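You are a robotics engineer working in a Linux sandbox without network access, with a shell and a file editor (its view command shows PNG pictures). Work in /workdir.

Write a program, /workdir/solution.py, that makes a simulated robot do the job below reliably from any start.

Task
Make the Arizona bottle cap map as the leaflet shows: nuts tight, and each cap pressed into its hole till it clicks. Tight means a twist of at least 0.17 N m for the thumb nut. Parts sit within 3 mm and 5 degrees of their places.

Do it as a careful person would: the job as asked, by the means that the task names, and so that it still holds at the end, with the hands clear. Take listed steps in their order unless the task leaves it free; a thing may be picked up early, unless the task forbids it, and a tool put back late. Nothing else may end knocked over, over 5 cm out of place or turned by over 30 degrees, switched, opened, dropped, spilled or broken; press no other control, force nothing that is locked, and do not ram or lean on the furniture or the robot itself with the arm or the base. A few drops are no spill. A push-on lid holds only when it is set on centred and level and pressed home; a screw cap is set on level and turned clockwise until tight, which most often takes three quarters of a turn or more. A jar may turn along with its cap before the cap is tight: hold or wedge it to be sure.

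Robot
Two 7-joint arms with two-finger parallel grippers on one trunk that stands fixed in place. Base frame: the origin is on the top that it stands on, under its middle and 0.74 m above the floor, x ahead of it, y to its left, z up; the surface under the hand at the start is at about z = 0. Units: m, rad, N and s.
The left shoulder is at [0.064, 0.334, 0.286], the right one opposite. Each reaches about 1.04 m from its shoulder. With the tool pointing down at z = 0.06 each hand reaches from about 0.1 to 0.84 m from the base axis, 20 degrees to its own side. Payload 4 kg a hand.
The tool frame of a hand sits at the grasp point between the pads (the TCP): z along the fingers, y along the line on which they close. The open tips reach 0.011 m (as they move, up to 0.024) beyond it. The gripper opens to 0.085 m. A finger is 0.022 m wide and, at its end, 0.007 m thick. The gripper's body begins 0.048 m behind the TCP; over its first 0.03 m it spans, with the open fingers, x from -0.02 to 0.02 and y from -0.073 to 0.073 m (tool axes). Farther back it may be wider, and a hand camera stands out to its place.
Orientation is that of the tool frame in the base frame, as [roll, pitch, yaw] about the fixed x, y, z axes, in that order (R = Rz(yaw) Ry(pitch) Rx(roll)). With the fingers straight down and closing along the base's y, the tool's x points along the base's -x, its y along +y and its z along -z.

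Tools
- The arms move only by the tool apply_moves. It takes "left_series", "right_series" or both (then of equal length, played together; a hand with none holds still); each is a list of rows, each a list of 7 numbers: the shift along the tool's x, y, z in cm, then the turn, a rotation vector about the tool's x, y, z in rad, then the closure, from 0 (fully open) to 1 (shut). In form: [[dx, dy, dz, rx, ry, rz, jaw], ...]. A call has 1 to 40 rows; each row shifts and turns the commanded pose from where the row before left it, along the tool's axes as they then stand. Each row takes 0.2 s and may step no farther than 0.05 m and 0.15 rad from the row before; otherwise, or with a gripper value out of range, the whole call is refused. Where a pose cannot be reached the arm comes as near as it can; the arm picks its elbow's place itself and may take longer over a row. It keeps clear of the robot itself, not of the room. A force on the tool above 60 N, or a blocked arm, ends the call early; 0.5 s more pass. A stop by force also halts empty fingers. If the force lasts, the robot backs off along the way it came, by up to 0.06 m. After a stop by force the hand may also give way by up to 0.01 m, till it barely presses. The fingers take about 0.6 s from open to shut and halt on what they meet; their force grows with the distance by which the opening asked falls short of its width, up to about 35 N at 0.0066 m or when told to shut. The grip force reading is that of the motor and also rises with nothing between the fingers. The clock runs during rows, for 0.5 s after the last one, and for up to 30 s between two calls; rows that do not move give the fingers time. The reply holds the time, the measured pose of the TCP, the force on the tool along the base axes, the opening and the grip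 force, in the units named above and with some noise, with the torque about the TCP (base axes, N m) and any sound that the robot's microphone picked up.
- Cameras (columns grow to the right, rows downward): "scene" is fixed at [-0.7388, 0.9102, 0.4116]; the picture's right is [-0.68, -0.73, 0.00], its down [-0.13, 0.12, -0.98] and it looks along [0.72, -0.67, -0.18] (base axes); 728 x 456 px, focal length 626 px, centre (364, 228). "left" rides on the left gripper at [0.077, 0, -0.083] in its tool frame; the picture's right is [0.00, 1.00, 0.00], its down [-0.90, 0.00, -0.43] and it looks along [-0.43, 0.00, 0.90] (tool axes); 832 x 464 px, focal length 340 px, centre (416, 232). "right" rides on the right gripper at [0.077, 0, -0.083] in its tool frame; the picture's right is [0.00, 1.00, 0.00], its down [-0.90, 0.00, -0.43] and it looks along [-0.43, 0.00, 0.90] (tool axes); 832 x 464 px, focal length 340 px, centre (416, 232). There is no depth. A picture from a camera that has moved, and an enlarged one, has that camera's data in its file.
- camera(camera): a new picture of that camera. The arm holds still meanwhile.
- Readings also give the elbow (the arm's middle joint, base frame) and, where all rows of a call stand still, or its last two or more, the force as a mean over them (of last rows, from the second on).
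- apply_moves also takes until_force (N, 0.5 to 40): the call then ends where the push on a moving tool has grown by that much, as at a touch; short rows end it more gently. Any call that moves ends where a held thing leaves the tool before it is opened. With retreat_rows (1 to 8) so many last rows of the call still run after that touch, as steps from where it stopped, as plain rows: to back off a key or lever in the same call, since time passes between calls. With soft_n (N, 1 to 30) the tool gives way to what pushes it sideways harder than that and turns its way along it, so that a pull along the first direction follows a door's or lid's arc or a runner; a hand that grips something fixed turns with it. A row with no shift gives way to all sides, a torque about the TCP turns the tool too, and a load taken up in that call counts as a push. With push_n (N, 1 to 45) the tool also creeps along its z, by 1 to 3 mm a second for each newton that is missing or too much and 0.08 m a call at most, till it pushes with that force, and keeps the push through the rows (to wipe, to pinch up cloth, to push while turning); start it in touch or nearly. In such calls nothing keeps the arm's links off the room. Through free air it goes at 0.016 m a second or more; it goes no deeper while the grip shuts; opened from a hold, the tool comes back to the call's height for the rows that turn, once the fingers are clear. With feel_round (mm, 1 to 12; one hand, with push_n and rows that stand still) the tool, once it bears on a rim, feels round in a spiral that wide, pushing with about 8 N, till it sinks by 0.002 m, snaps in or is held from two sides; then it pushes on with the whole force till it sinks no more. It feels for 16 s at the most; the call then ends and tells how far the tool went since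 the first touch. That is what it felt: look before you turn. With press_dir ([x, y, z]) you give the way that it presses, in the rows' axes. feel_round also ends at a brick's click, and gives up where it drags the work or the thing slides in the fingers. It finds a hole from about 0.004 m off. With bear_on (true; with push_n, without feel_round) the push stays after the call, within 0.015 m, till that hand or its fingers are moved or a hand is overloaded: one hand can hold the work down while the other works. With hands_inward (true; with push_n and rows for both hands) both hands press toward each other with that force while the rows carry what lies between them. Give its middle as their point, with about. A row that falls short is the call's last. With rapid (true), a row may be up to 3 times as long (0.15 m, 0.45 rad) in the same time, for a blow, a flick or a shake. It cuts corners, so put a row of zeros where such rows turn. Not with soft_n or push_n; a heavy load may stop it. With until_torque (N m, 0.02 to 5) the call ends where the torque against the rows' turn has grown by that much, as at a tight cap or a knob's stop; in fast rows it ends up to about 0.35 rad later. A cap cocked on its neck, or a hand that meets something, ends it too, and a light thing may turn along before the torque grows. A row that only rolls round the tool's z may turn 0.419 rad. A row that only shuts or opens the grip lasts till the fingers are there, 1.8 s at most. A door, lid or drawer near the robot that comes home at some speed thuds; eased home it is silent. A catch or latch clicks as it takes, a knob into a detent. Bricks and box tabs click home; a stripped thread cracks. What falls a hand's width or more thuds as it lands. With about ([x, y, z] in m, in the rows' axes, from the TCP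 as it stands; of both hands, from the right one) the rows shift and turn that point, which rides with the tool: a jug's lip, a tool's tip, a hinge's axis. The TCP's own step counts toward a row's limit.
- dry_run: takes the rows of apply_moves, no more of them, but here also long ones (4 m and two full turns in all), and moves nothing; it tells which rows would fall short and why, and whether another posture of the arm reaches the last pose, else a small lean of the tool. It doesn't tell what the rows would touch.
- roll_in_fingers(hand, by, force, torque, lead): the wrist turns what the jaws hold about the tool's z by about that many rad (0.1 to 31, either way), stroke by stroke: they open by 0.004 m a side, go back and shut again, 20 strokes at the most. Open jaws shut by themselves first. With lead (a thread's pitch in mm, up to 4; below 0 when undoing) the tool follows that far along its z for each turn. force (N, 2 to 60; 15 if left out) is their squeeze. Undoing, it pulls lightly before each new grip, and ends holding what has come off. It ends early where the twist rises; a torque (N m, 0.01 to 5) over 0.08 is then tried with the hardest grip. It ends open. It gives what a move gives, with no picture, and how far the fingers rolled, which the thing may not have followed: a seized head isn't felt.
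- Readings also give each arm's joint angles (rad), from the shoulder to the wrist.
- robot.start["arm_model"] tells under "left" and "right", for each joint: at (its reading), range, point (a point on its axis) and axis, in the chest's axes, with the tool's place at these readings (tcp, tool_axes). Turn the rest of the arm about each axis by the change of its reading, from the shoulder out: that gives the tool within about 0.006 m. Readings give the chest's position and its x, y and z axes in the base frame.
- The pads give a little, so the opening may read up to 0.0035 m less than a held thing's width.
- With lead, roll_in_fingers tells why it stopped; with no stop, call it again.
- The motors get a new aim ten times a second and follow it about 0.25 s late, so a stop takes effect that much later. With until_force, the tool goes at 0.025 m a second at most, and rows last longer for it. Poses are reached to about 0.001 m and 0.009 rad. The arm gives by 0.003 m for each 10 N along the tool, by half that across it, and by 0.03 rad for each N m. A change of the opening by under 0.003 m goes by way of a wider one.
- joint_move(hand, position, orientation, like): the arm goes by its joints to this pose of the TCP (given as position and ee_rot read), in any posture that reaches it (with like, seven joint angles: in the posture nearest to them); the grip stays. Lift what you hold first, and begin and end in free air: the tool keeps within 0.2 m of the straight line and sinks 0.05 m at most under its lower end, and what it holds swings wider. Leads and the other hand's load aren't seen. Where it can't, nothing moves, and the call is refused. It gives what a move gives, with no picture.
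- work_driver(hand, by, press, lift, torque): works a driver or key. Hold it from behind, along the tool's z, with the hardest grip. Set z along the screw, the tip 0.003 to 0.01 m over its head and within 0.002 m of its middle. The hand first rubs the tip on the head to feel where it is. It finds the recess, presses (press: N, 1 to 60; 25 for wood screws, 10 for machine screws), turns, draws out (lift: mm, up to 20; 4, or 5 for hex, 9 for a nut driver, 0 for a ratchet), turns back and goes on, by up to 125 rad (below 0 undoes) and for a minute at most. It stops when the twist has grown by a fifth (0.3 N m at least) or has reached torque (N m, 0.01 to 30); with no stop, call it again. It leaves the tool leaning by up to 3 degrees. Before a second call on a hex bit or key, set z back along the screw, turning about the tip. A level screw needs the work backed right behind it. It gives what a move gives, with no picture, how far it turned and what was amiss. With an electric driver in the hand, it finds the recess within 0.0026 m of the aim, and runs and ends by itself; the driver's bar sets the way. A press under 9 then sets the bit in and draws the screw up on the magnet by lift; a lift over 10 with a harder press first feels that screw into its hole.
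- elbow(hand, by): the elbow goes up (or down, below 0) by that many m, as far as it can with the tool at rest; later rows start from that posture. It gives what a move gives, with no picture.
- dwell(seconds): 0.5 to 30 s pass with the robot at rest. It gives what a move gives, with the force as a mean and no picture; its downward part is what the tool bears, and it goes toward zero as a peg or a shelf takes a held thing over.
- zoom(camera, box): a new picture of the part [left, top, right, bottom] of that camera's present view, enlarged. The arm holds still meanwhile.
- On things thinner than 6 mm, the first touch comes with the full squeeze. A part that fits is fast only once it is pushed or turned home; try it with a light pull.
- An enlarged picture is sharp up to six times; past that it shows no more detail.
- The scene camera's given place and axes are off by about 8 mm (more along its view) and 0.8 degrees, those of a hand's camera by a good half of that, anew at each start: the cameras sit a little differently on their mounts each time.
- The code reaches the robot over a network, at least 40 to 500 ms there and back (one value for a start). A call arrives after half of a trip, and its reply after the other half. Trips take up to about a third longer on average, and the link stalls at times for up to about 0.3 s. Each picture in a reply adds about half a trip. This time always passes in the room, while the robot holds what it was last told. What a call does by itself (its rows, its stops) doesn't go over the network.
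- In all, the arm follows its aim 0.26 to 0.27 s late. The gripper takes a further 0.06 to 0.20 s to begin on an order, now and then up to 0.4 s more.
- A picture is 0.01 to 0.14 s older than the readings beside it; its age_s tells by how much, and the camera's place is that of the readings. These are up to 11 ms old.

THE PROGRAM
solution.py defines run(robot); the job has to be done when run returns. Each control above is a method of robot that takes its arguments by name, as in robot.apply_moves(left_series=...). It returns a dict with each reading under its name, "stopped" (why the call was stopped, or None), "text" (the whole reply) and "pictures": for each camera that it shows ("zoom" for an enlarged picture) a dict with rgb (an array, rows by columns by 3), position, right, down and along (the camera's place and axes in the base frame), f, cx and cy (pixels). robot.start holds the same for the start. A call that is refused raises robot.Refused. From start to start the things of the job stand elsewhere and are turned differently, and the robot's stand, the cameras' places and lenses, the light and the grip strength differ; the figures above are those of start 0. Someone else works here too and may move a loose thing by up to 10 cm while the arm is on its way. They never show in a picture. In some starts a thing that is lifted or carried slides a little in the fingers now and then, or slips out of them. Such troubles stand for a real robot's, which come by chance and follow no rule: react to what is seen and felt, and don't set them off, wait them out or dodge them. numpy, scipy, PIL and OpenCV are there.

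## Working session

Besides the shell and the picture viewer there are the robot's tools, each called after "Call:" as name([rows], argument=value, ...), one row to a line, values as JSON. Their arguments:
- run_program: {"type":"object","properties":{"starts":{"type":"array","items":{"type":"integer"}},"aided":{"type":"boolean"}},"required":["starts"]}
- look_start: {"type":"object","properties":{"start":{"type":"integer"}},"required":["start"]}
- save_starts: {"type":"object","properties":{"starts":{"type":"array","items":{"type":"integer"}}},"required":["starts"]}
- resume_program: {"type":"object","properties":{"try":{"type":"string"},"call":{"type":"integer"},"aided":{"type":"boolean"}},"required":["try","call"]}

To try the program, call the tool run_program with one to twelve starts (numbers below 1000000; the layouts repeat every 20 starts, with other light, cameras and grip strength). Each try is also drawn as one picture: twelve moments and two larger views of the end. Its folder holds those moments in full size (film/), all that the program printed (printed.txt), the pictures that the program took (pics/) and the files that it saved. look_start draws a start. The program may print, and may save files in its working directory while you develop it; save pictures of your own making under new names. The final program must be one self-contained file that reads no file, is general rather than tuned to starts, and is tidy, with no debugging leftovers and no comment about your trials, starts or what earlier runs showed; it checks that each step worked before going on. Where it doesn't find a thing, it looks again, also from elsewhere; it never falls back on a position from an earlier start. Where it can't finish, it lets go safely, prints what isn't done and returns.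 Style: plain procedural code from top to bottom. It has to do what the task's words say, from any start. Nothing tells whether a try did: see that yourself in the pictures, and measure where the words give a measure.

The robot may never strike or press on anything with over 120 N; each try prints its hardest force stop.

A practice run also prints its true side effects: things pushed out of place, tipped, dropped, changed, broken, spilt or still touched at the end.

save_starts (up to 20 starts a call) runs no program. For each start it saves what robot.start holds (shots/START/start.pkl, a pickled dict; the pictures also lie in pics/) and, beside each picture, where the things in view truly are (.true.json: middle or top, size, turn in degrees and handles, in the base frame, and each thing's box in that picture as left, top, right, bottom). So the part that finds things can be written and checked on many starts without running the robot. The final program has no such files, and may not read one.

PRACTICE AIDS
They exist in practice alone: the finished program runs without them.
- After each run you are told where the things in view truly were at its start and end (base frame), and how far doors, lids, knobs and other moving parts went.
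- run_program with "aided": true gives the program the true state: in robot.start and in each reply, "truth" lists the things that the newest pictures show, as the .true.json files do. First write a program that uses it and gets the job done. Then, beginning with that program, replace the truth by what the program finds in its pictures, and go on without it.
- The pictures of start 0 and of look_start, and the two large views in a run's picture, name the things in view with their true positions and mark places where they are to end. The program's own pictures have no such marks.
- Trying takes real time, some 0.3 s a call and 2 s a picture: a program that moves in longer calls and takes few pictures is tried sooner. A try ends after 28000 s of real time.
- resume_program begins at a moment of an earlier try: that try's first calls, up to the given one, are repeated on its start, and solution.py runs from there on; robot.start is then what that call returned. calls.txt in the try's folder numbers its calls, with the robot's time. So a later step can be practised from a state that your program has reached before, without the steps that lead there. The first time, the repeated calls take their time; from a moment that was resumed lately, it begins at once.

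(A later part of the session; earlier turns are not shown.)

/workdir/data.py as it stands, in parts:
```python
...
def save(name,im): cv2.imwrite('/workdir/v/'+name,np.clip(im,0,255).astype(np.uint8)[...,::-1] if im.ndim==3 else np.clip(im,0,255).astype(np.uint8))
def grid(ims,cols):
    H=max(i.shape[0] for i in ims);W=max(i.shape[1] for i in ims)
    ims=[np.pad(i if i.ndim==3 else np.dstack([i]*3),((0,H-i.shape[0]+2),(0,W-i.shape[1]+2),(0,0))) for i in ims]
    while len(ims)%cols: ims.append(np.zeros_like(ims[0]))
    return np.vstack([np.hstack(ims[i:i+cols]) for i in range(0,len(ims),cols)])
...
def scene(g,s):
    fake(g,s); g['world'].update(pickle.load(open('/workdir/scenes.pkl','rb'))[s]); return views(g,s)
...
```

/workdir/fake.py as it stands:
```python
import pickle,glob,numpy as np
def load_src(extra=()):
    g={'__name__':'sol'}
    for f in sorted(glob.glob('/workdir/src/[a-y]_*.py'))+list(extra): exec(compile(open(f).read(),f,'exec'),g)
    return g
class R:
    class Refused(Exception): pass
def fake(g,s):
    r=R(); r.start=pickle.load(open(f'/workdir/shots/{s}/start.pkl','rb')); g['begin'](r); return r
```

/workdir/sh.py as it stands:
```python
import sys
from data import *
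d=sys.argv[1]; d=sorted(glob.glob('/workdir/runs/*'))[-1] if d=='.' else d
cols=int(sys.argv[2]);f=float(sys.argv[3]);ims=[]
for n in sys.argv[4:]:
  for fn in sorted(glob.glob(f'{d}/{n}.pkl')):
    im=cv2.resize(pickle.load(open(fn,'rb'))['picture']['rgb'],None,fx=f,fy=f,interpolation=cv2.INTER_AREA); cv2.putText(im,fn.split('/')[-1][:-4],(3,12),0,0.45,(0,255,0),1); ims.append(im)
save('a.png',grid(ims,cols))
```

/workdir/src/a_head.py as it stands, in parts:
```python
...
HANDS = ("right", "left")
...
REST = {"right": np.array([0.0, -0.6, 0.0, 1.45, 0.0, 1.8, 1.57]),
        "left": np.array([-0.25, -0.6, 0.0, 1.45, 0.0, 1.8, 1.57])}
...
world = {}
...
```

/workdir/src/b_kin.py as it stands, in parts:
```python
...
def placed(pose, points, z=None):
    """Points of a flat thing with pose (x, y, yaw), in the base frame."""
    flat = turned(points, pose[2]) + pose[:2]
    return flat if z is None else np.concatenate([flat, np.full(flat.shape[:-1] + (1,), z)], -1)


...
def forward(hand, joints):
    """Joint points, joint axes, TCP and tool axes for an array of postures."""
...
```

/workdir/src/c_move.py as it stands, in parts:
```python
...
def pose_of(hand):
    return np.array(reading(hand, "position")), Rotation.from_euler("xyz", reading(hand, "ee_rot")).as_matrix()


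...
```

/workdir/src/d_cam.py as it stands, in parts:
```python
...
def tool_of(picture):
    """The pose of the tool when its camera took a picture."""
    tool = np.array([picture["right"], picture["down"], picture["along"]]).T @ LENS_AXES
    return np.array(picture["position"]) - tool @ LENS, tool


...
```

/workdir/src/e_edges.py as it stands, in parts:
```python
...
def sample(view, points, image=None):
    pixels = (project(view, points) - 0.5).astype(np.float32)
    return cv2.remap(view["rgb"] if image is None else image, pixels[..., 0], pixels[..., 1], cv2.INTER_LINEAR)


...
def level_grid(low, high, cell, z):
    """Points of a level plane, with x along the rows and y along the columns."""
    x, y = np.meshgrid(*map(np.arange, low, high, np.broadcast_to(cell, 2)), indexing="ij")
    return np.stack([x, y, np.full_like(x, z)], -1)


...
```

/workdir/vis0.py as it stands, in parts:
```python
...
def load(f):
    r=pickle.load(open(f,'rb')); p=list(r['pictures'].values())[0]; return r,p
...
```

```bash
cd /workdir && cat data.py e9.py e8lib.py t2.py t4.py; ls runs | head -80 | tr '\n' ' '
```

```text
from fake import *
import json,cv2
np.set_printoptions(precision=4,suppress=True,linewidth=170)
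def rdir(s): return f'/workdir/runs/{"010" if s<10 else "011"}_start{s}'
def views(g,s,d=None,pat='sv*.pkl'):
    return [g['as_view'](**pickle.load(open(f,'rb'))) for f in sorted(glob.glob((d or rdir(s))+'/'+pat))]
def truth(s):
    seen={}
    for f in glob.glob(f'/workdir/shots/{s}/pics/*.true.json'):
        for t in json.load(open(f))['things']: seen[(t['name'],tuple(t['centre']))]=t
    T=list(seen.values())
    extra={0:[(0.052,-0.069,0.006),(0.065,-0.139,0.006)],16:[(0.215,-0.274,0.006)]}.get(s,[])
    return T+[dict(name='spacer',centre=list(c),yaw=0,tilt=0) for c in extra]
def save(name,im): cv2.imwrite('/workdir/v/'+name,np.clip(im,0,255).astype(np.uint8)[...,::-1] if im.ndim==3 else np.clip(im,0,255).astype(np.uint8))
def grid(ims,cols):
    H=max(i.shape[0] for i in ims);W=max(i.shape[1] for i in ims)
    ims=[np.pad(i if i.ndim==3 else np.dstack([i]*3),((0,H-i.shape[0]+2),(0,W-i.shape[1]+2),(0,0))) for i in ims]
    while len(ims)%cols: ims.append(np.zeros_like(ims[0]))
    return np.vstack([np.hstack(ims[i:i+cols]) for i in range(0,len(ims),cols)])
def ortho(g,v,x0,x1,y0,y1,res,z):
    X,Y=np.meshgrid(np.arange(x1,x0,-res),np.arange(y1,y0,-res),indexing='ij')
    uv=(g['project'](v,np.stack([X,Y,np.full_like(X,z)],-1))-0.5).astype(np.float32)
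    return cv2.remap(v['rgb'],uv[...,0],uv[...,1],cv2.INTER_LINEAR)
def ready(g,s):
    fake(g,s); g['world']['mount'].update(pickle.load(open('/workdir/mounts.pkl','rb'))[s]); return views(g,s)
def scene(g,s):
    fake(g,s); g['world'].update(pickle.load(open('/workdir/scenes.pkl','rb'))[s]); return views(g,s)
def run_world(g,d):
    s=int(d.split('start')[-1]); fake(g,s); g['world'].update(pickle.load(open(d+'/W.pk','rb'))); return s
def V1(g,d,n): return g['as_view'](**pickle.load(open(f'{d}/{n}.pkl','rb')))
def draw(g,v,outline,c,R,im=None,col=(0,255,0)):
    im=np.ascontiguousarray(v['rgb'].clip(0,255).astype(np.uint8)) if im is None else im
    P,_=outline((v['at']-c)@R)
    for u in g['project'](v,c+P@R.T)-0.5: cv2.circle(im,tuple(int(x) for x in np.round(np.clip(u,-9999,9999)*16)),16,col,-1,cv2.LINE_AA,4)
    return im
def tru(r): return r.get('truth',[])
def run(robot):
    import time
    begin(robot); rise(); V=[]; T={}
    for k,(h,lens,side) in enumerate(OVERVIEW):
        make_room(h); look_from(h,lens,np.radians([side])); V.append(keep('sv%d'%k,snap(h)))
        for t in tru(robot.camera(camera=h)): T[(t['name'],tuple(np.round(t['centre'],2)))]=t
    T=list(T.values()); pickle.dump(T,open('T.pk','wb'))
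    for h in HANDS: log(h,fit_mount(h,[v for v in V if v['hand']==h]),world['mount'][h].round(4))
    find_room(V); lo,hi=(0,-0.6),(0.7,0.7)
    P,a=search_outline(V,polygon(rectangle(PLAQUE_HALF),0.003),0.02,lo,hi,np.radians(np.arange(-180,0,1.5)))
    Tr,b=search_outline(V,polygon(rectangle(TRAY_HALF),0.003),0.01,lo,hi,np.radians(np.arange(-90,90,1.5)))
    o=[polygon(OUTLINE,0.003)]+[circle(h,0.0134,16) for h in HOLES]
    C,c=search_outline(V,[np.vstack(x) for x in zip(*o)],0.042,lo,hi,np.radians(np.arange(-180,180,2)))
    world['blocks']={'plaque':(P,PLAQUE_HALF,0.047),'tray':(Tr,TRAY_HALF,0.025),'cutout':(C,CUTOUT_HALF,.044)}
    log('t',world['reply']['clock'])
    mid=np.median(rings_in(V[3]),0)
    for h in HANDS:
        target=mid+[0,0.04*(h=='left'),0]
        for k,(side,lean) in enumerate(((0,0),(90,LENS_TILT),(180,0),(-90,0))):
            try: look_at(target,0.2,[h],sides=np.radians(side+np.arange(-30,31,15)),leans=[lean]); V.append(keep(f'cal{h}{k}',snap(h)))
            except Trouble as e: log(h,k,e)
        log(h,fit_mount(h,[v for v in V if v['hand']==h]),world['mount'][h].round(4),world['reply']['clock'])
    for n,pose,z in(('cut',C,.044),('pla',P,0.02)):
        for k,sides in enumerate((SIDES[:12],SIDES[12:])):
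            try:
                h=look_at(np.array([*pose[:2],z]),0.27,['left'],sides=sides); keep(f'{n}{k}',snap(h))
                if n=='pla':
                    for i,st in enumerate(placed(P,STUDS+[-0.0015,0.0056],0.034)): keep(f'stud{k}{i}',snap(h,st,0.06))
            except Trouble as e: log(n,k,e)
    world['blocks']={'plaque':(P,PLAQUE_HALF,0.02),'tray':(Tr,TRAY_HALF,0.01),'cutout':(C,CUTOUT_HALF,.044)}
    world['posts']={'all':[(np.array(t['centre'][:2]),0.016,0.025) for t in T if 'cap' in t['name']]+[(st,0.003,0.047) for st in placed(P,STUDS)]}
    pickle.dump({k:world[k] for k in('mount','leaflet','side wall','back wall','blocks')},open('W.pk','wb'))
    for h in HANDS: set_jaws(h,0.04)
    for i,t in enumerate(T):
        if t['name'] in('spacer','thumb nut'):
            c=np.array(t['centre']); sides=SIDES
            for k in range(2):
                try:
                    h=look_at(c,0.18,sides=sides); keep(f'part{i}_{k}',snap(h,c,0.08))
                    if k==0: keep(f'full{i}',snap(h))
                    x=pose_of(h)[1][:,0]; sides=SIDES[np.abs(wrap(SIDES-np.arctan2(x[1],x[0])))>0.9]
                except Trouble as e: log(t['name'],c,k,e)
    log('end',world['reply']['clock'])
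STUD5=np.array([(0.4323,0.1693),(0.4305,0.0303),(0.2345,0.0938)])
def setup5(robot):
    begin(robot)
    world.update({"back wall":0.685,"side wall":-0.525,"leaflet":(np.array([0.483,0.073,0]),0.215)})
    world["blocks"]={"plaque":(np.array([0.325,0.113,np.radians(-91)]),PLAQUE_HALF,0.02),"tray":(np.array([0.333,-0.205,0]),np.array([0.123,0.15]),0.01),"cutout":(np.array([0.329,0.378,np.radians(-85)]),np.array([0.101,0.12]),0.044)}
    world["posts"]={"pegs":[(np.array([0.237+0.064*i,-0.081-0.062*j]),0.002,0.018) for i in range(4) for j in range(5)]}
def held(h,name):
    at,T=pose_of(h); keep(name,snap(h,at+0.02*T[:,2],0.06)); pickle.dump((at,T),open(name+'.pose','wb'))
def P(kind,x,y,z): return dict(kind=kind,centre=np.array([x,y,z]),axis=UP)
def pick(part,to,leans=(0.0,)):
    pl=min((plan_grip(h,part,leans) for h in HANDS),key=lambda p:p['cost']+plan_put(p['hand'],part['kind'],to)['cost'])
    assert pl['cost']<9
    h,tcp,T=pl['hand'],pl['tcp'],pl['tool']
    make_room(h); set_jaws(h,pl['opening']); travel(h,pl['above']); settle(h,tcp+0.02*UP,T); settle(h,tcp,T); show(h,'down')
    set_jaws(h,0); show(h,'shut'); at,T=pose_of(h)
    slide(h,tcp+0.06*UP,T); show(h,'lifted')
    return h,T.T@(part['centre']-at),np.arcsin(T[2,0])
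def carry(h,grip,lean,to):
    T=tool_axes(SIDES,lean); pl=cheapest(h,to-T@grip,T,0.04,0.03); assert pl['cost']<9
    travel(h,pl['above']); return pl['tcp'],pl['tool']
def cutout():
    h='left'; make_room(h)
    pose=np.array([0.329,0.378,np.radians(-85)])
    mid=HOLES[[5,6]].mean(0)
    tcp=placed(pose,mid,0.044+tip_reach(0.045))
    T=tool_axes([pose[2]+np.pi/2,pose[2]-np.pi/2]); pl=cheapest(h,np.tile(tcp+0.005*UP,(2,1)),T,0.045,0.04); T=pl['tool']; log(pl)
    set_jaws(h,0.044); travel(h,pl['above']); settle(h,tcp+0.005*UP,T); held(h,'cu0')
    slide(h,tcp-0.0062*UP,T,step=0.001,until_force=3); show(h,'in')
    set_jaws(h,0.040); show(h,'40')
    slide(h,tcp-0.011*UP,T,step=0.001,until_force=3); show(h,'in2')
    set_jaws(h,0); show(h,'shut'); held(h,'cu1')
    slide(h,tcp+0.04*UP,T,step=0.01); show(h,'up'); keep('cu2',snap(h)); pickle.dump(pose_of(h),open('cu2.pose','wb'))
    s=least_squares(lambda p:(placed(p,STUDS)-STUD5).ravel(),[0.33,0.11,-1.57]); log('map pose',s.x,s.fun)
    T2=Rotation.from_rotvec(UP*(s.x[2]-pose[2])).as_matrix()@T
    tcp=placed(s.x,mid,STUD_TOP+0.006-0.011+tip_reach(0.04))
    slide(h,tcp+0.04*UP,T2); settle(h,tcp+0.004*UP,T2); show(h,'over'); keep('cu3',snap(h)); pickle.dump(pose_of(h),open('cu3.pose','wb'))
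    slide(h,tcp-0.02*UP,T2,step=0.001,until_force=6); show(h,'down'); log('want z',tcp[2]-0.015)
    set_jaws(h,0.043); show(h,'open'); slide(h,pose_of(h)[0]+0.10*UP,step=0.02); show(h,'off'); keep('cu4',snap(h))
def resumed(robot):
    if 'arm_model' not in robot.start or 'left' not in robot.start.get('pictures',{}):
        st=dict(ST0); st.update({k:v for k,v in robot.start.items() if k!='pictures'}); robot.start=st
from fake import *
from scipy.spatial.transform import Rotation
g=load_src();np.set_printoptions(precision=2,suppress=True,linewidth=160)
def sim(r):
    st=dict(r.start)
    def jm(hand,position,like,orientation):
        st[hand+'_joint angles']=like;st[hand+'_position']=position;st[hand+'_ee_rot']=orientation; r.n+=1; return st
    def am(**k):
        h='left' if 'left_series' in k else 'right'; p,R=g['pose_of'](h)
        for row in k[h+'_series']: p=p+R@np.array(row[:3])/100;R=R@Rotation.from_rotvec(row[3:6]).as_matrix()
        q=g['joints_of'](h)
        for i in range(30):
            P,A,t,T=g['forward'](h,q);e=np.r_[p-t[0],Rotation.from_matrix(R@T[0].T).as_rotvec()];J=np.hstack([np.cross(A[0],t-P[0]),A[0]]).T;d=np.linalg.pinv(J)@e;q=q+d/max(1,abs(d).max()/0.05)
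        return jm(h,p,q,Rotation.from_matrix(R).as_euler('xyz'))
    r.joint_move=jm; r.apply_moves=am; r.n=0
for s in range(20) if __name__=='__main__' else ():
    r=fake(g,s);sim(r);o=[]
    try:
        g['rise']()
        for h,lens,sides in g['OVERVIEW']:
            g['make_room'](h);o.append(r.n);g['look_from'](h,lens,np.radians([sides]));o.append(r.n)
    except g['Trouble'] as e: o.append(e)
    print(s,o)
from data import *
import time
g=load_src()
def setup(s):
    fake(g,s);T=truth(s);w=g['world']
    wc=[t for t in T if 'white' in t['name']][0]['centre'];dx,dy=wc[0]-0.301,wc[1]+0.081
    w.update({"back wall":0.685+dx,"side wall":-0.525+dy,"leaflet":(np.array([0.483+dx,0.073+dy,0]),0.215)})
    pl=[t for t in T if 'plaque' in t['name']][0];cu=[t for t in T if 'cutout' in t['name']][0]
    P=np.array([*pl['centre'][:2],np.radians(pl['yaw'])]);C=np.array([*cu['centre'][:2],np.radians(cu['yaw'])])
    w["blocks"]={"plaque":(P,g['PLAQUE_HALF'],0.02),"tray":(np.array([0.333+dx,-0.205+dy,0]),np.array([0.123,0.15]),0.01),"cutout":(C,np.array([0.101,0.12]),0.044)}
    w["posts"]={"pegs":[(np.array([0.237+dx+0.064*i,-0.081+dy-0.062*j]),0.002,0.018) for i in range(4) for j in range(5)]}
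    for t in T:
        if t['name'] in('spacer','thumb nut'):
            tl=np.radians(t['tilt']);ax=np.cos(tl)*g['UP']+np.sin(tl)*g['heading'](np.radians(t['yaw']+90))
            c=np.array(t['centre'],float)
            if t['tilt']==0 and 'nut' in t['name']: c[2]-=0.0005
            w['loose'].append(dict(kind=t['name'].split()[-1],centre=c,axis=ax))
    for i in range(3):
        for j in range(5):
            if not(i==0 and j>2): w['loose'].append(dict(kind='cap',centre=np.array([0.301+dx+0.064*i,-0.081+dy-0.062*j,0.0213]),axis=g['UP']))
    return P,C
if __name__=='__main__':
  for s in range(20):
    P,C=setup(s);o=[];t0=time.time()
    for p in g['world']['loose']:
        c=[g['plan_grip'](h,p)['cost'] for h in g['HANDS']]
        if min(c)>1.2:
            pl=min((g['plan_grip'](h,p,g['LEANS']) for h in g['HANDS']),key=lambda x:x['cost'])
            o.append(f"{p['kind']}({p['centre'][0]:.2f},{p['centre'][1]:.2f}) {min(c):.1f}->{pl['hand'][0]}{pl['cost']:.1f}/{np.degrees(np.arcsin(pl['tool'][2,0])):.0f}")
    print(s,f'{time.time()-t0:.0f}s',' '.join(o))
002_start1 003_start0 004_start5 005_start5 006_start5 007_start5 008_start14 009_start0 009_start1 009_start16 010_start0 010_start1 010_start2 010_start3 010_start4 010_start5 010_start6 010_start7 010_start8 010_start9 011_start10 011_start11 011_start12 011_start13 011_start14 011_start15 011_start16 011_start17 011_start18 011_start19 012_start5 013_start5 014_start5 015_start5 016_start5 017_start5 018_start5 019_start5 020_start5 021_start5 022_start5 023_start5 024_start0 024_start10 024_start12 024_start17 024_start6 024_start8 025_start0 
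```

```bash
cd /workdir && cat fake.py; cat runs/024_start0/log.txt; cat runs/025_start0/log.txt | head -30; ls runs/024_start0 runs/024_start0/pics | head -90 | tr '\n' ' '; cat t15.py t16.py t17.py | head -90
```

```text
import pickle,glob,numpy as np
def load_src(extra=()):
    g={'__name__':'sol'}
    for f in sorted(glob.glob('/workdir/src/[a-y]_*.py'))+list(extra): exec(compile(open(f).read(),f,'exec'),g)
    return g
class R:
    class Refused(Exception): pass
def fake(g,s):
    r=R(); r.start=pickle.load(open(f'/workdir/shots/{s}/start.pkl','rb')); g['begin'](r); return r
right True [ 0.0041  0.0011 -0.     -0.0035 -0.0039 -0.0006]
left True [-0.0004 -0.0013  0.0179 -0.0022  0.0043 -0.0034]
t 61.4
right True [ 0.0051  0.0008  0.0043 -0.0056 -0.0057  0.0079] 100.6
left True [-0.0004 -0.0014  0.0182 -0.0028  0.0042 -0.0032] 141.6
spacer [ 0.559 -0.294  0.006] 1 the left arm was stopped on its way: stopped (left hand): the force on the tool passed its limit at 60 N (the readings are from after the stop); the commanded pose is now the measured one
thumb nut [ 0.296 -0.475  0.008] 1 the left arm was stopped on its way: stopped (left hand): the arm was blocked; the commanded pose is now the measured one
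end 243.2
0 joint_move was refused: it found no way there; nothing moved
1 joint_move was refused: it found no way there; nothing moved
2 joint_move was refused: it found no way there; nothing moved
 left t 33.0 p [0.2568, 0.193, 0.7695] F [-0.6, -0.1, 0.8] w 0.0851 g 0.1 j [-1.04, -0.74, 0.22, 1.91, -1.68, 1.78, 1.13] stop None
runs/024_start0: T.pk W.pk calleft0.pkl calleft1.pkl calleft2.pkl calleft3.pkl calls.txt calright0.pkl calright1.pkl calright2.pkl calright3.pkl cut0.pkl cut1.pkl film film.png full17.pkl full18.pkl full2.pkl full3.pkl full4.pkl full5.pkl log.txt part17_0.pkl part17_1.pkl part18_0.pkl part18_1.pkl part2_0.pkl part3_0.pkl part4_0.pkl part4_1.pkl part5_0.pkl part5_1.pkl pics pla0.pkl pla1.pkl printed.txt solution.py stud00.pkl stud01.pkl stud02.pkl stud10.pkl stud11.pkl stud12.pkl sv0.pkl sv1.pkl sv2.pkl sv3.pkl sv4.pkl  runs/024_start0/pics: 000_left.json 000_left.png 000_right.json 000_right.png 000_scene.json 000_scene.png 008_left.json 008_left.png 009_left.json 009_left.png 012_left.json 012_left.png 013_left.json 013_left.png 016_left.json 016_left.png 017_left.json 017_left.png 021_right.json 021_right.png 022_right.json 022_right.png 025_right.json 025_right.png 026_right.json 026_right.png 029_right.json 029_right.png 032_right.json 032_right.png 034_right.json 034_right.png 037_right.json 037_right.png 043_left.json 043_left.png 046_left.json 046_left.png 049_left.json from data import *
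import time
g=load_src();globals().update(g);rng=np.random.default_rng(0)
for d in sorted(glob.glob('runs/024*')):
  if not glob.glob(d+'/W.pk'): continue
  run_world(g,d);T=pickle.load(open(d+'/T.pk','rb'))
  for i,t in enumerate(T):
    V=[V1(g,d,f.split('/')[-1][:-4]) for f in sorted(glob.glob(f'{d}/part{i}_*.pkl'))]
    if not V: continue
    kind=t['name'].split()[-1];c=np.array(t['centre']);o=[];t0=time.time()
    for v in V:
        p=find_part(v,kind,c+[*rng.uniform(-.012,.012,2),0],0.025)
        q=find_part(v,'nut' if kind=='spacer' else 'spacer',c,0.025);e=find_part(v,kind,c+0.04*v['axes'][:,0],0.015)
        o.append('%s %3.0f %.2f (%.2f %.2f)|'%(((p['centre']-c)*1000).round(1),np.degrees(np.arccos(min(1,p['axis'][2]))),p['score'],q['score'],e['score']))
    print(d[14:],kind[:3],t['tilt'],*o,'%.1fs'%(time.time()-t0))
from data import *
g=load_src();globals().update(g)
def tone(v,c,r):
    P=c+np.linspace(0.1,1,8)[:,None,None]*r*(heading(SIDES)@v['axes'].T)
    x=np.log(sample(v,P)+15).reshape(-1,3);return x[:,1]-x[:,2],x[:,0]-x[:,1]
R={}
for d in sorted(glob.glob('runs/024*')):
  if not glob.glob(d+'/W.pk'): continue
  run_world(g,d);T=pickle.load(open(d+'/T.pk','rb'))
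  for i,t in enumerate(T):
    for f in sorted(glob.glob(f'{d}/part{i}_*.pkl')):
        v=V1(g,d,f.split('/')[-1][:-4]);y,r=tone(v,np.array(t['centre']),0.008);R.setdefault(t['name'],[]).append(np.percentile(y,[50,85]))
for k in R: print(k,np.sort(R[k],0).T.round(2))
R={}
for s in range(20):
    V=scene(g,s)
    for t in truth(s):
        c=np.array(t['centre']);o=[np.median(np.array(tone(v,c+[0,0,0.003*('cap' in t['name'])],0.007)),1) for v in V if in_sight(v,c+0.015*heading(SIDES)).all() and not hidden(v['at'],c+0.01*UP)]
        if o and 'pla' not in t['name'] and 'cut' not in t['name']: R.setdefault(t['name'],[]).append(np.r_[np.median(o,0),np.array(o)[np.abs(o).sum(1).argmax()]])
for k in R: print(k,len(R[k]),np.percentile(R[k],[0,5,50,95,100],axis=0).T.round(2).tolist())
from data import *
g=load_src();globals().update(g)
for s in (0,6,10,12):
    d=f'runs/024_start{s}';run_world(g,d);P=world['blocks']['plaque'][0]
    V=[V1(g,d,n) for n in('pla0','pla1')];Z=[V1(g,d,f'stud{k}{i}') for k in range(2) for i in range(3)]
    P,sc=fit_board(V,lambda e:raised(polygon(rectangle(PLAQUE_HALF),0.005),0),P,0.02);o=[]
    for i,st in enumerate(placed(P,STUDS+MAP_ON_PLAQUE,0.02)):
        c,R,s2=fit_outline([Z[i],Z[3+i]],part_outline('stud'),st,np.eye(3),np.array([.01,.01,1e-6,1e-6,1e-6,1e-6]),(.003,.0015,.0008,.0005))
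        o+=[(turned(c[:2]-P[:2],-P[2])-STUDS[i]).round(4)*1000,round(s2,2)]
    print(s,P,round(sc,2),*o)
    print('  ',[fit_board([v],plaque_outline,P,0.02) for v in V])
    C=world['blocks']['cutout'][0];V=[V1(g,d,n) for n in('cut0','cut1')]
    print('  ',[fit_board([v],cutout_outline,C,0.044) for v in V])
fake(g,5);world['mount']['left']=np.load('x5L.npy')[:6]
V=[V1(g,'runs/021_start5',n) for n in('car0','cap0','ca0')]
C,sc=fit_board(V,cutout_outline,np.array([0.328,0.1153,np.radians(-91.2)]),0.038);print(C,sc)
print('r',np.arange(125,176,5)/10)
for z in (0,-.001,-.0015,-.002,-.0025,-.003,-.004,-.006):
    print(z,[round(fit_outline(V,lambda e:joined([raised(circle(h,r/1e4,24),z) for h in HOLES]),np.append(C[:2],.038),Rotation.from_rotvec(C[2]*UP).as_matrix(),np.full(6,1e-7),(.0008,))[2],2) for r in range(125,176,5)])
save('a.png',grid([draw(g,v,cutout_outline,np.append(C[:2],.038),Rotation.from_rotvec(C[2]*UP).as_matrix()) for v in V[1:]],2)*1.3)
```

View /workdir/start0/pics/000_scene.png

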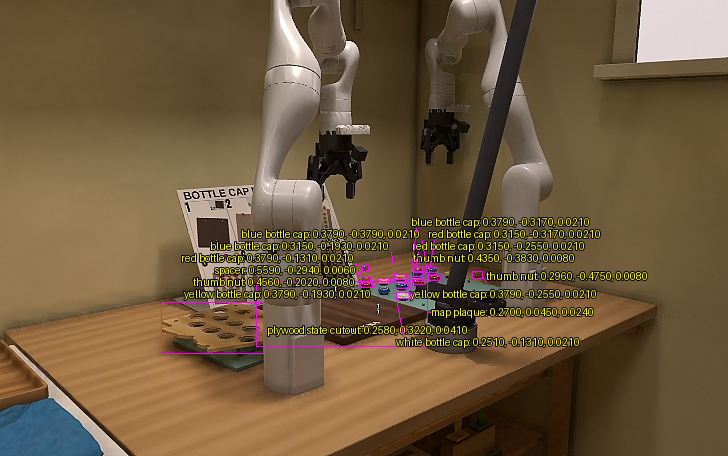

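```bash
cd /workdir && python3 - <<'E'
from data import *
g=load_src()
ims=[]
for s in (0,10,17):
    V=scene(g,s)
    ims+=[cv2.resize(v['rgb'],None,fx=0.48,fy=0.48,interpolation=cv2.INTER_AREA) for v in V]
save('a.png',grid(ims,5))
E
```

```text
(no output)
```

View /workdir/v/a.png

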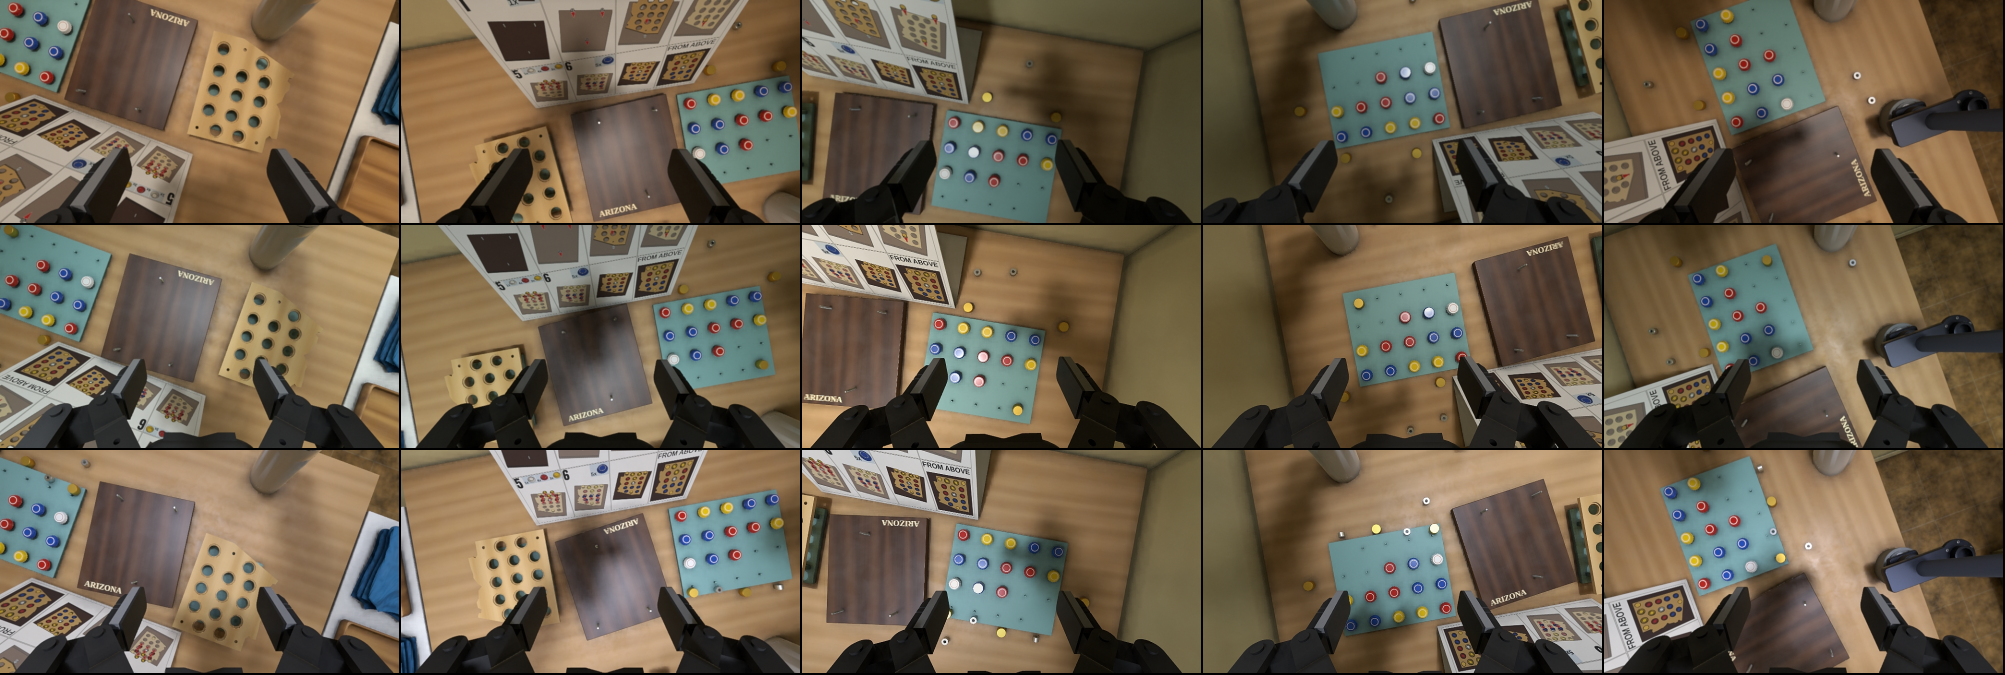

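```bash
cd /workdir && ls runs/013_start5/*.pkl runs/014_start5/*.pkl runs/01[5-9]_start5/*.pkl runs/02[0-3]_start5/*.pkl | sed 's/runs.//; s/_start5//; s/.pkl//' | tr '\n' ' '; python3 sh.py runs/024_start12 6 0.36 'part*' 'stud0*'; cp v/a.png v/b.png
```

```text
013/sp0 013/sp1 013/spd0 013/spd1 013/spo0 013/spo1 014/cu0 014/cu1 014/cu2 014/cu3 014/cu4 014/sp0 014/spd0 014/spo0 016/nu0 016/nu1 016/nud0 016/nud1 016/nuo0 016/nuo1 016/nur00 016/nur01 016/nur02 016/nur10 016/nur11 016/nur12 018/ca0 018/ca1 018/ca2 018/cai0 018/cai1 018/cai2 018/cao0 018/cao1 018/cao2 018/cap0 018/cap1 018/cap2 018/car0 018/car1 018/car2 019/g0 019/g1 019/g2 019/side 019/side2 020/g0 020/g2 020/g3 020/g6 021/ca0 021/ca1 021/ca2 021/cai0 021/cai1 021/cap0 021/cap1 021/car0 021/car1 
```

View /workdir/v/b.png

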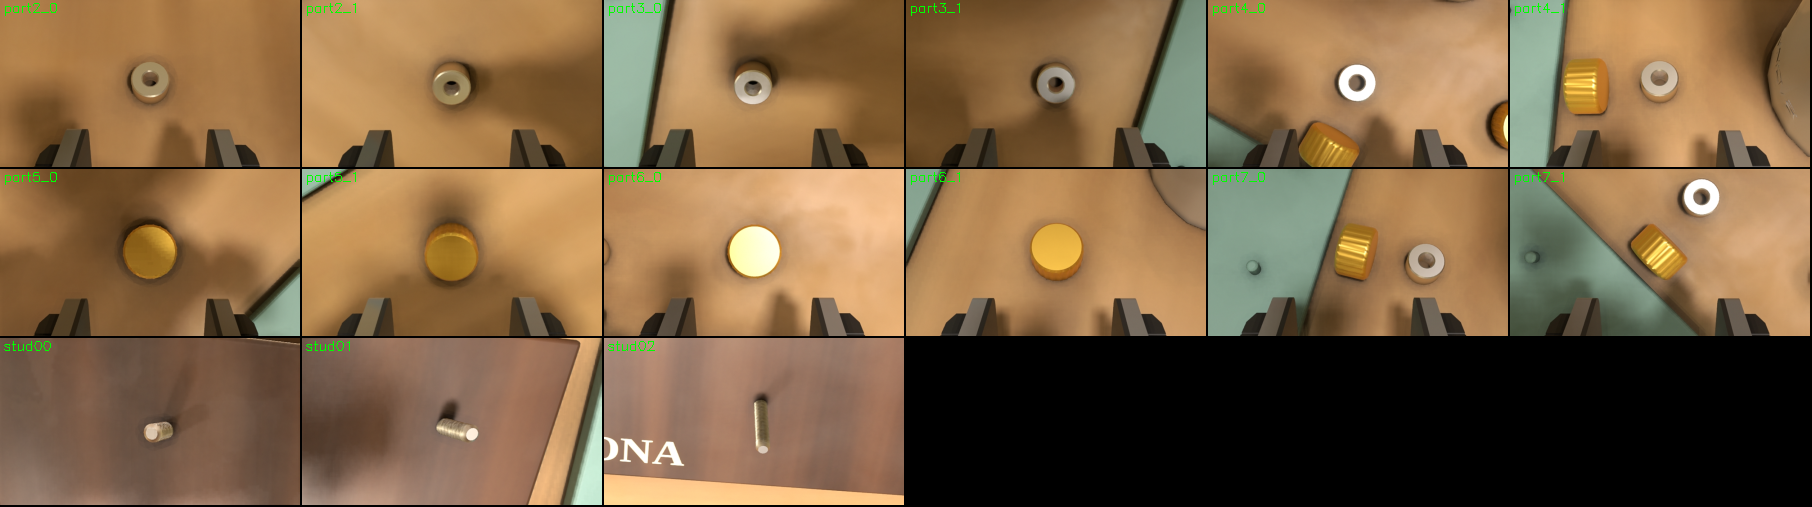

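```bash
cd /workdir && python3 - <<'E'
from data import *
ims=[]
for n in '013/sp0 013/spo0 013/spd0 014/cu1 014/cu2 014/cu3 016/nu0 016/nuo0 016/nud0 016/nur02 021/ca0 021/ca1 021/cai0 021/cap0 021/car0 020/g0 020/g2 019/side'.split():
    a,b=n.split('/');im=cv2.resize(pickle.load(open(f'runs/{a}_start5/{b}.pkl','rb'))['picture']['rgb'],None,fx=.38,fy=.38,interpolation=cv2.INTER_AREA); cv2.putText(im,n,(3,12),0,0.45,(0,255,0),1); ims.append(im)
save('a.png',grid(ims,5))
E
cat runs/016_start5/log.txt | cut -c1-260 | head -60
```

```text
down left t 194.7 p [0.3682, -0.0372, 0.0288] F [0.1, 0.8, 0.1] w 0.0367 g 0.1 j [0.9, 0.76, 0.04, 1.74, -0.04, 0.64, -2.4] stop None
shut left t 196.0 p [0.3688, -0.0372, 0.0288] F [0.6, -0.8, 0.4] w 0.0002 g 16.8 j [0.89, 0.76, 0.04, 1.73, -0.04, 0.65, -2.4] stop None
lifted left t 197.1 p [0.3685, -0.0369, 0.0886] F [-0.3, -0.1, 0.0] w 0.0002 g 16.9 j [0.89, 0.65, 0.03, 1.7, -0.03, 0.79, -2.41] stop None
over left t 203.3 p [0.4321, 0.1688, 0.0793] F [-0.4, 0.7, 0.8] w 0.0002 g 17.0 j [0.43, 0.56, 0.02, 1.96, -0.01, 0.64, -2.23] stop None
on left t 206.8 p [0.4324, 0.1686, 0.0708] F [0.8, 0.3, 0.8] w 0.0002 g 12.0 j [0.42, 0.57, 0.02, 1.97, -0.02, 0.6, -2.22] stop stopped in row 13 (left hand): the force on the tool changed by as much as was asked; the commanded pose now lies on the row's line,
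bottom 0.04200085325733371
roll left t 208.9 p [0.4324, 0.1685, 0.0708] F [-0.5, 0.3, -0.3] w 0.0002 g 16.7 j [0.42, 0.57, 0.02, 1.97, -0.02, 0.6, -2.22] stop the jaws are shut, and hold nothing
   >> fingers rolled: 0.0
   >> strokes: 0
   >> stopped: the jaws are shut, and hold nothing
M [0.01, 0.01, 0.02] bottom 0.04200085325733371
roll left t 211.4 p [0.4324, 0.1685, 0.0708] F [0.5, 0.5, 0.8] w 0.0002 g 17.5 j [0.42, 0.57, 0.02, 1.97, -0.02, 0.6, -2.22] stop the jaws are shut, and hold nothing
   >> fingers rolled: 0.0
   >> strokes: 0
   >> stopped: the jaws are shut, and hold nothing
M [0.01, -0.01, 0.01] bottom 0.04200085325733371
roll left t 213.9 p [0.4324, 0.1685, 0.0708] F [0.4, 0.3, -0.1] w 0.0002 g 17.5 j [0.42, 0.57, 0.02, 1.97, -0.02, 0.6, -2.22] stop the jaws are shut, and hold nothing
   >> fingers rolled: 0.0
   >> strokes: 0
   >> stopped: the jaws are shut, and hold nothing
M [0.0, 0.0, 0.0] bottom 0.04200085325733371
down left t 229.8 p [0.153, -0.1008, 0.0283] F [0.2, -0.4, 0.2] w 0.0367 g 0.0 j [1.37, 0.71, 0.02, 1.87, -0.04, 0.56, -2.37] stop None
shut left t 231.0 p [0.1533, -0.1009, 0.0274] F [0.0, -0.4, -0.3] w 0.0248 g 20.8 j [1.37, 0.71, 0.03, 1.88, -0.04, 0.54, -2.37] stop None
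lifted left t 232.3 p [0.153, -0.1003, 0.0897] F [0.1, 0.8, -1.0] w 0.0248 g 21.0 j [1.38, 0.58, 0.04, 1.84, -0.04, 0.7, -2.37] stop None
over left t 238.7 p [0.2337, 0.0939, 0.0784] F [-0.1, -0.4, -0.7] w 0.0248 g 21.0 j [0.94, 0.39, 0.02, 2.32, -0.04, 0.42, -1.92] stop None
on left t 241.2 p [0.2337, 0.0941, 0.0709] F [-0.8, -0.8, -3.3] w 0.0248 g 20.8 j [0.96, 0.42, 0.03, 2.33, -0.04, 0.39, -1.94] stop stopped in row 8 (left hand): the force on the tool changed by as much as was asked; the commanded pose now lies on the row's li
bottom 0.04350148033326722
roll left t 289.9 p [0.2335, 0.0935, 0.0722] F [-0.2, -1.0, -0.8] w 0.0376 g 0.0 j [0.53, 0.48, -0.52, 2.31, 0.53, 0.47, 0.04] stop None
   >> fingers rolled: 12.008
   >> strokes: 5
M [-0.01, 0.0, -0.03] bottom 0.04480148033326722
roll left t 339.1 p [0.2336, 0.0939, 0.0703] F [0.6, -0.1, -0.1] w 0.0376 g 0.0 j [0.15, 0.74, -1.12, 2.3, 1.04, 0.76, 2.07] stop None
   >> fingers rolled: 12.008
   >> strokes: 5
M [0.0, 0.01, -0.03] bottom 0.04290148033326722
roll left t 397.2 p [0.2315, 0.0955, 0.0687] F [-0.9, 0.8, 0.3] w 0.0376 g 0.1 j [0.21, 0.65, -0.98, 2.32, 0.96, 0.64, 1.61] stop None
   >> fingers rolled: 12.008
   >> strokes: 5
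M [-0.01, -0.03, 0.0] bottom 0.041301480333267214
```

View /workdir/v/a.png

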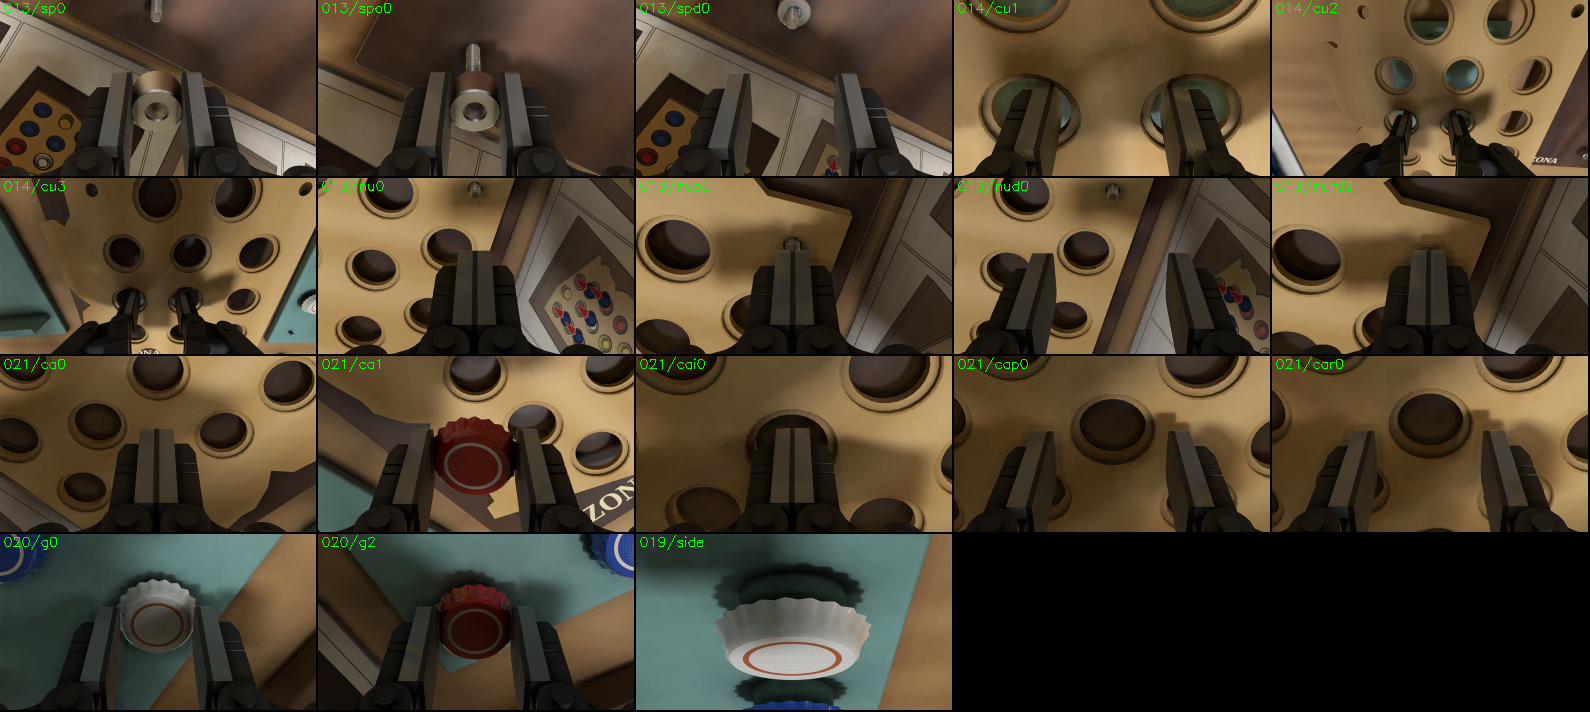

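```bash
cd /workdir && ls runs/024_start0/pics | tail -4; cat runs/024_start0/pics/$(ls runs/024_start0/pics | grep zoom | head -1); head -12 runs/024_start0/calls.txt | cut -c1-150; df -h . | tail -1; python3 - <<'E'
from data import *
g=load_src();globals().update(g)
for s in (0,3,7,11):
    r=fake(g,s)
    for h in HANDS:
        t,T=pose_of(h);p=r.start['pictures'][h];a,A=tool_of(p);print(s,h,(a-t).round(4),Rotation.from_matrix(A.T@T).magnitude().round(4),p['f'],p['rgb'].shape,list(p))
print(r.start['arm_model']['left']['range'])
P,A,t,T=forward('left',REST['left']);print(A[0,6]@T[0,:,2]);P,A,t,T=forward('right',REST['right']);print(A[0,6]@T[0,:,2])
ims=[]
for s in (0,10,17):
    V=scene(g,s);P=world['blocks']['plaque'][0];print(P,world['blocks'].keys())
    G=level_grid((-.14,-.15),(.14,.15),0.001,0)[...,:2].transpose(1,0,2)[::-1]
    ims.append(sample(V[0],placed(P,G,0.02)))
save('a.png',grid(ims,3))
E
```

```text
111_left.json
111_left.png
113_zoom.json
113_zoom.png
{"position": [0.3857, 0.0413, 0.2647], "right": [0.0029, -1.0, -0.003], "down": [-0.9029, -0.0039, 0.4297], "along": [-0.4297, 0.0015, -0.9029], "f": 1505.5, "cx": 902.1, "cy": 908.8, "age_s": 0.041}1 1.6 s apply_moves
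2 3.2 s apply_moves
3 5.3 s joint_move
4 19.8 s joint_move
5 22.6 s joint_move
6 22.8 s camera
7 23.1 s camera
8 34.2 s joint_move
9 34.4 s camera
10 34.7 s camera
11 41.5 s joint_move
12 41.7 s camera
/dev/vda        252G  2.6G   79G   4% /Traceback (most recent call last):
  File "<stdin>", line 6, in <module>
AttributeError: 'float' object has no attribute 'round'
```

View /workdir/v/a.png

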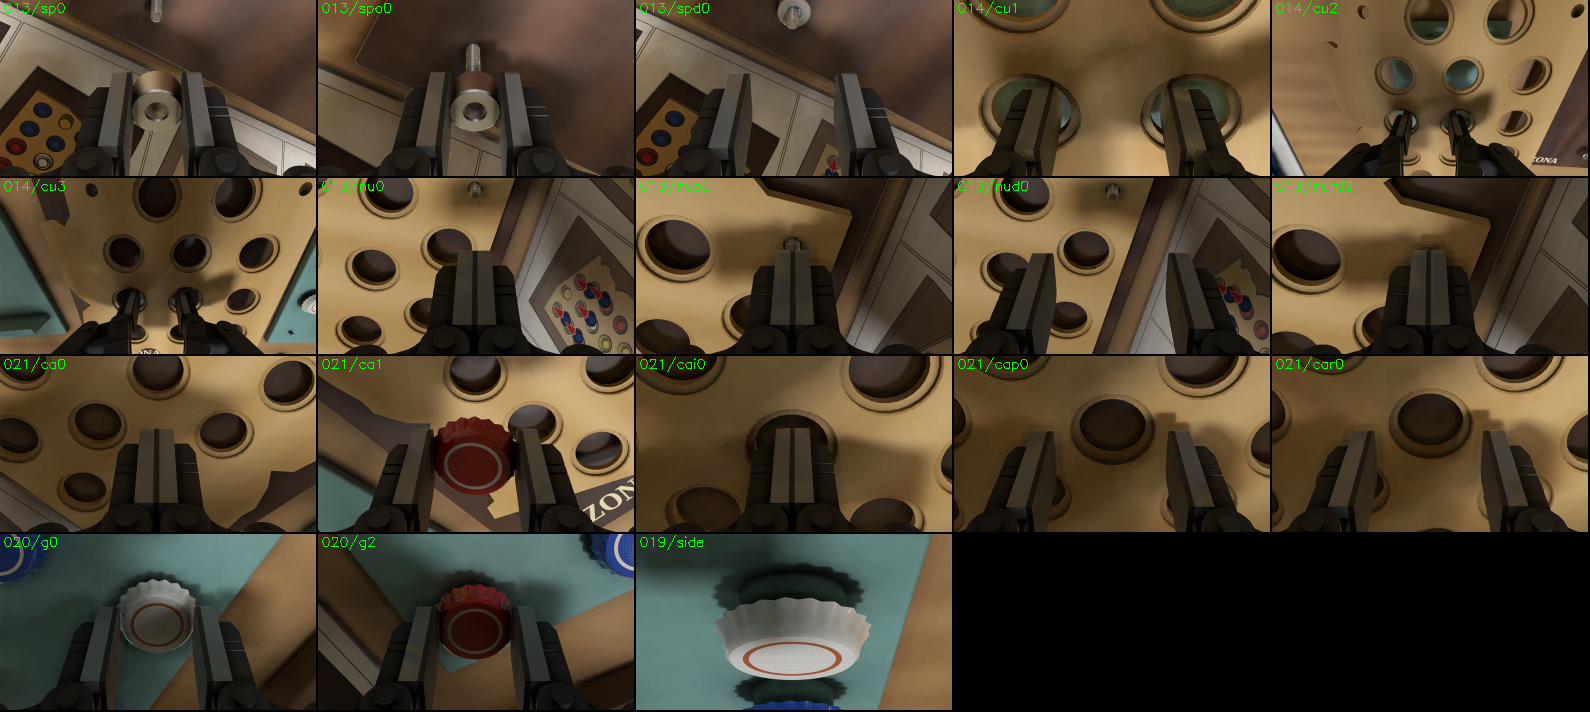

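```bash
cd /workdir && python3 - <<'E'
from data import *
g=load_src();globals().update(g)
for s in (0,3,7,11):
    r=fake(g,s)
    for h in HANDS:
        t,T=pose_of(h);p=r.start['pictures'][h];a,A=tool_of(p);print(s,h,(a-t).round(4),round(Rotation.from_matrix(A.T@T).magnitude(),4),p['f'],p['rgb'].shape)
print(list(p),r.start['arm_model']['left']['range'])
P,A,t,T=forward('left',REST['left']);print(A[0,6]@T[0,:,2]);P,A,t,T=forward('right',REST['right']);print(A[0,6]@T[0,:,2])
ims=[]
for s in (0,10,17):
    V=scene(g,s);P=world['blocks']['plaque'][0];print(P,world['blocks'].keys())
    G=level_grid((-.14,-.15),(.14,.15),0.001,0)[...,:2].transpose(1,0,2)[::-1]
    ims.append(sample(V[0],placed(P,G,0.02)))
save('a.png',grid(ims,3))
E
```

```text
0 right [ 0.0003 -0.0003  0.0006] 0.0019 339.5 (464, 832, 3)
0 left [0.0005 0.0002 0.0006] 0.0012 339.5 (464, 832, 3)
3 right [-0.0005 -0.0001  0.0006] 0.0014 339.5 (464, 832, 3)
3 left [-0.0001 -0.0001  0.0007] 0.0015 339.5 (464, 832, 3)
7 right [0.0003 0.0005 0.0007] 0.0009 339.5 (464, 832, 3)
7 left [0.0001 0.0001 0.0009] 0.0008 339.5 (464, 832, 3)
11 right [-0.0003 -0.0003  0.0006] 0.0019 339.5 (464, 832, 3)
11 left [-0.0004 -0.      0.0008] 0.002 339.5 (464, 832, 3)
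['position', 'right', 'down', 'along', 'f', 'cx', 'cy', 'age_s', 'rgb'] [[-3.05433, 3.05433], [-2.19911, 2.19911], [-3.05433, 3.05433], [0.03491, 2.53073], [-3.05433, 3.05433], [-2.04204, 2.04204], [-3.05433, 3.05433]]
0.9999999999999989
-0.9999999999999748
[ 0.27    0.042  -1.5184] dict_keys(['plaque', 'tray', 'cutout'])
[ 0.321   0.126  -1.4923] dict_keys(['plaque', 'tray', 'cutout'])
[ 0.348   0.069  -1.4137] dict_keys(['plaque', 'tray', 'cutout'])
```

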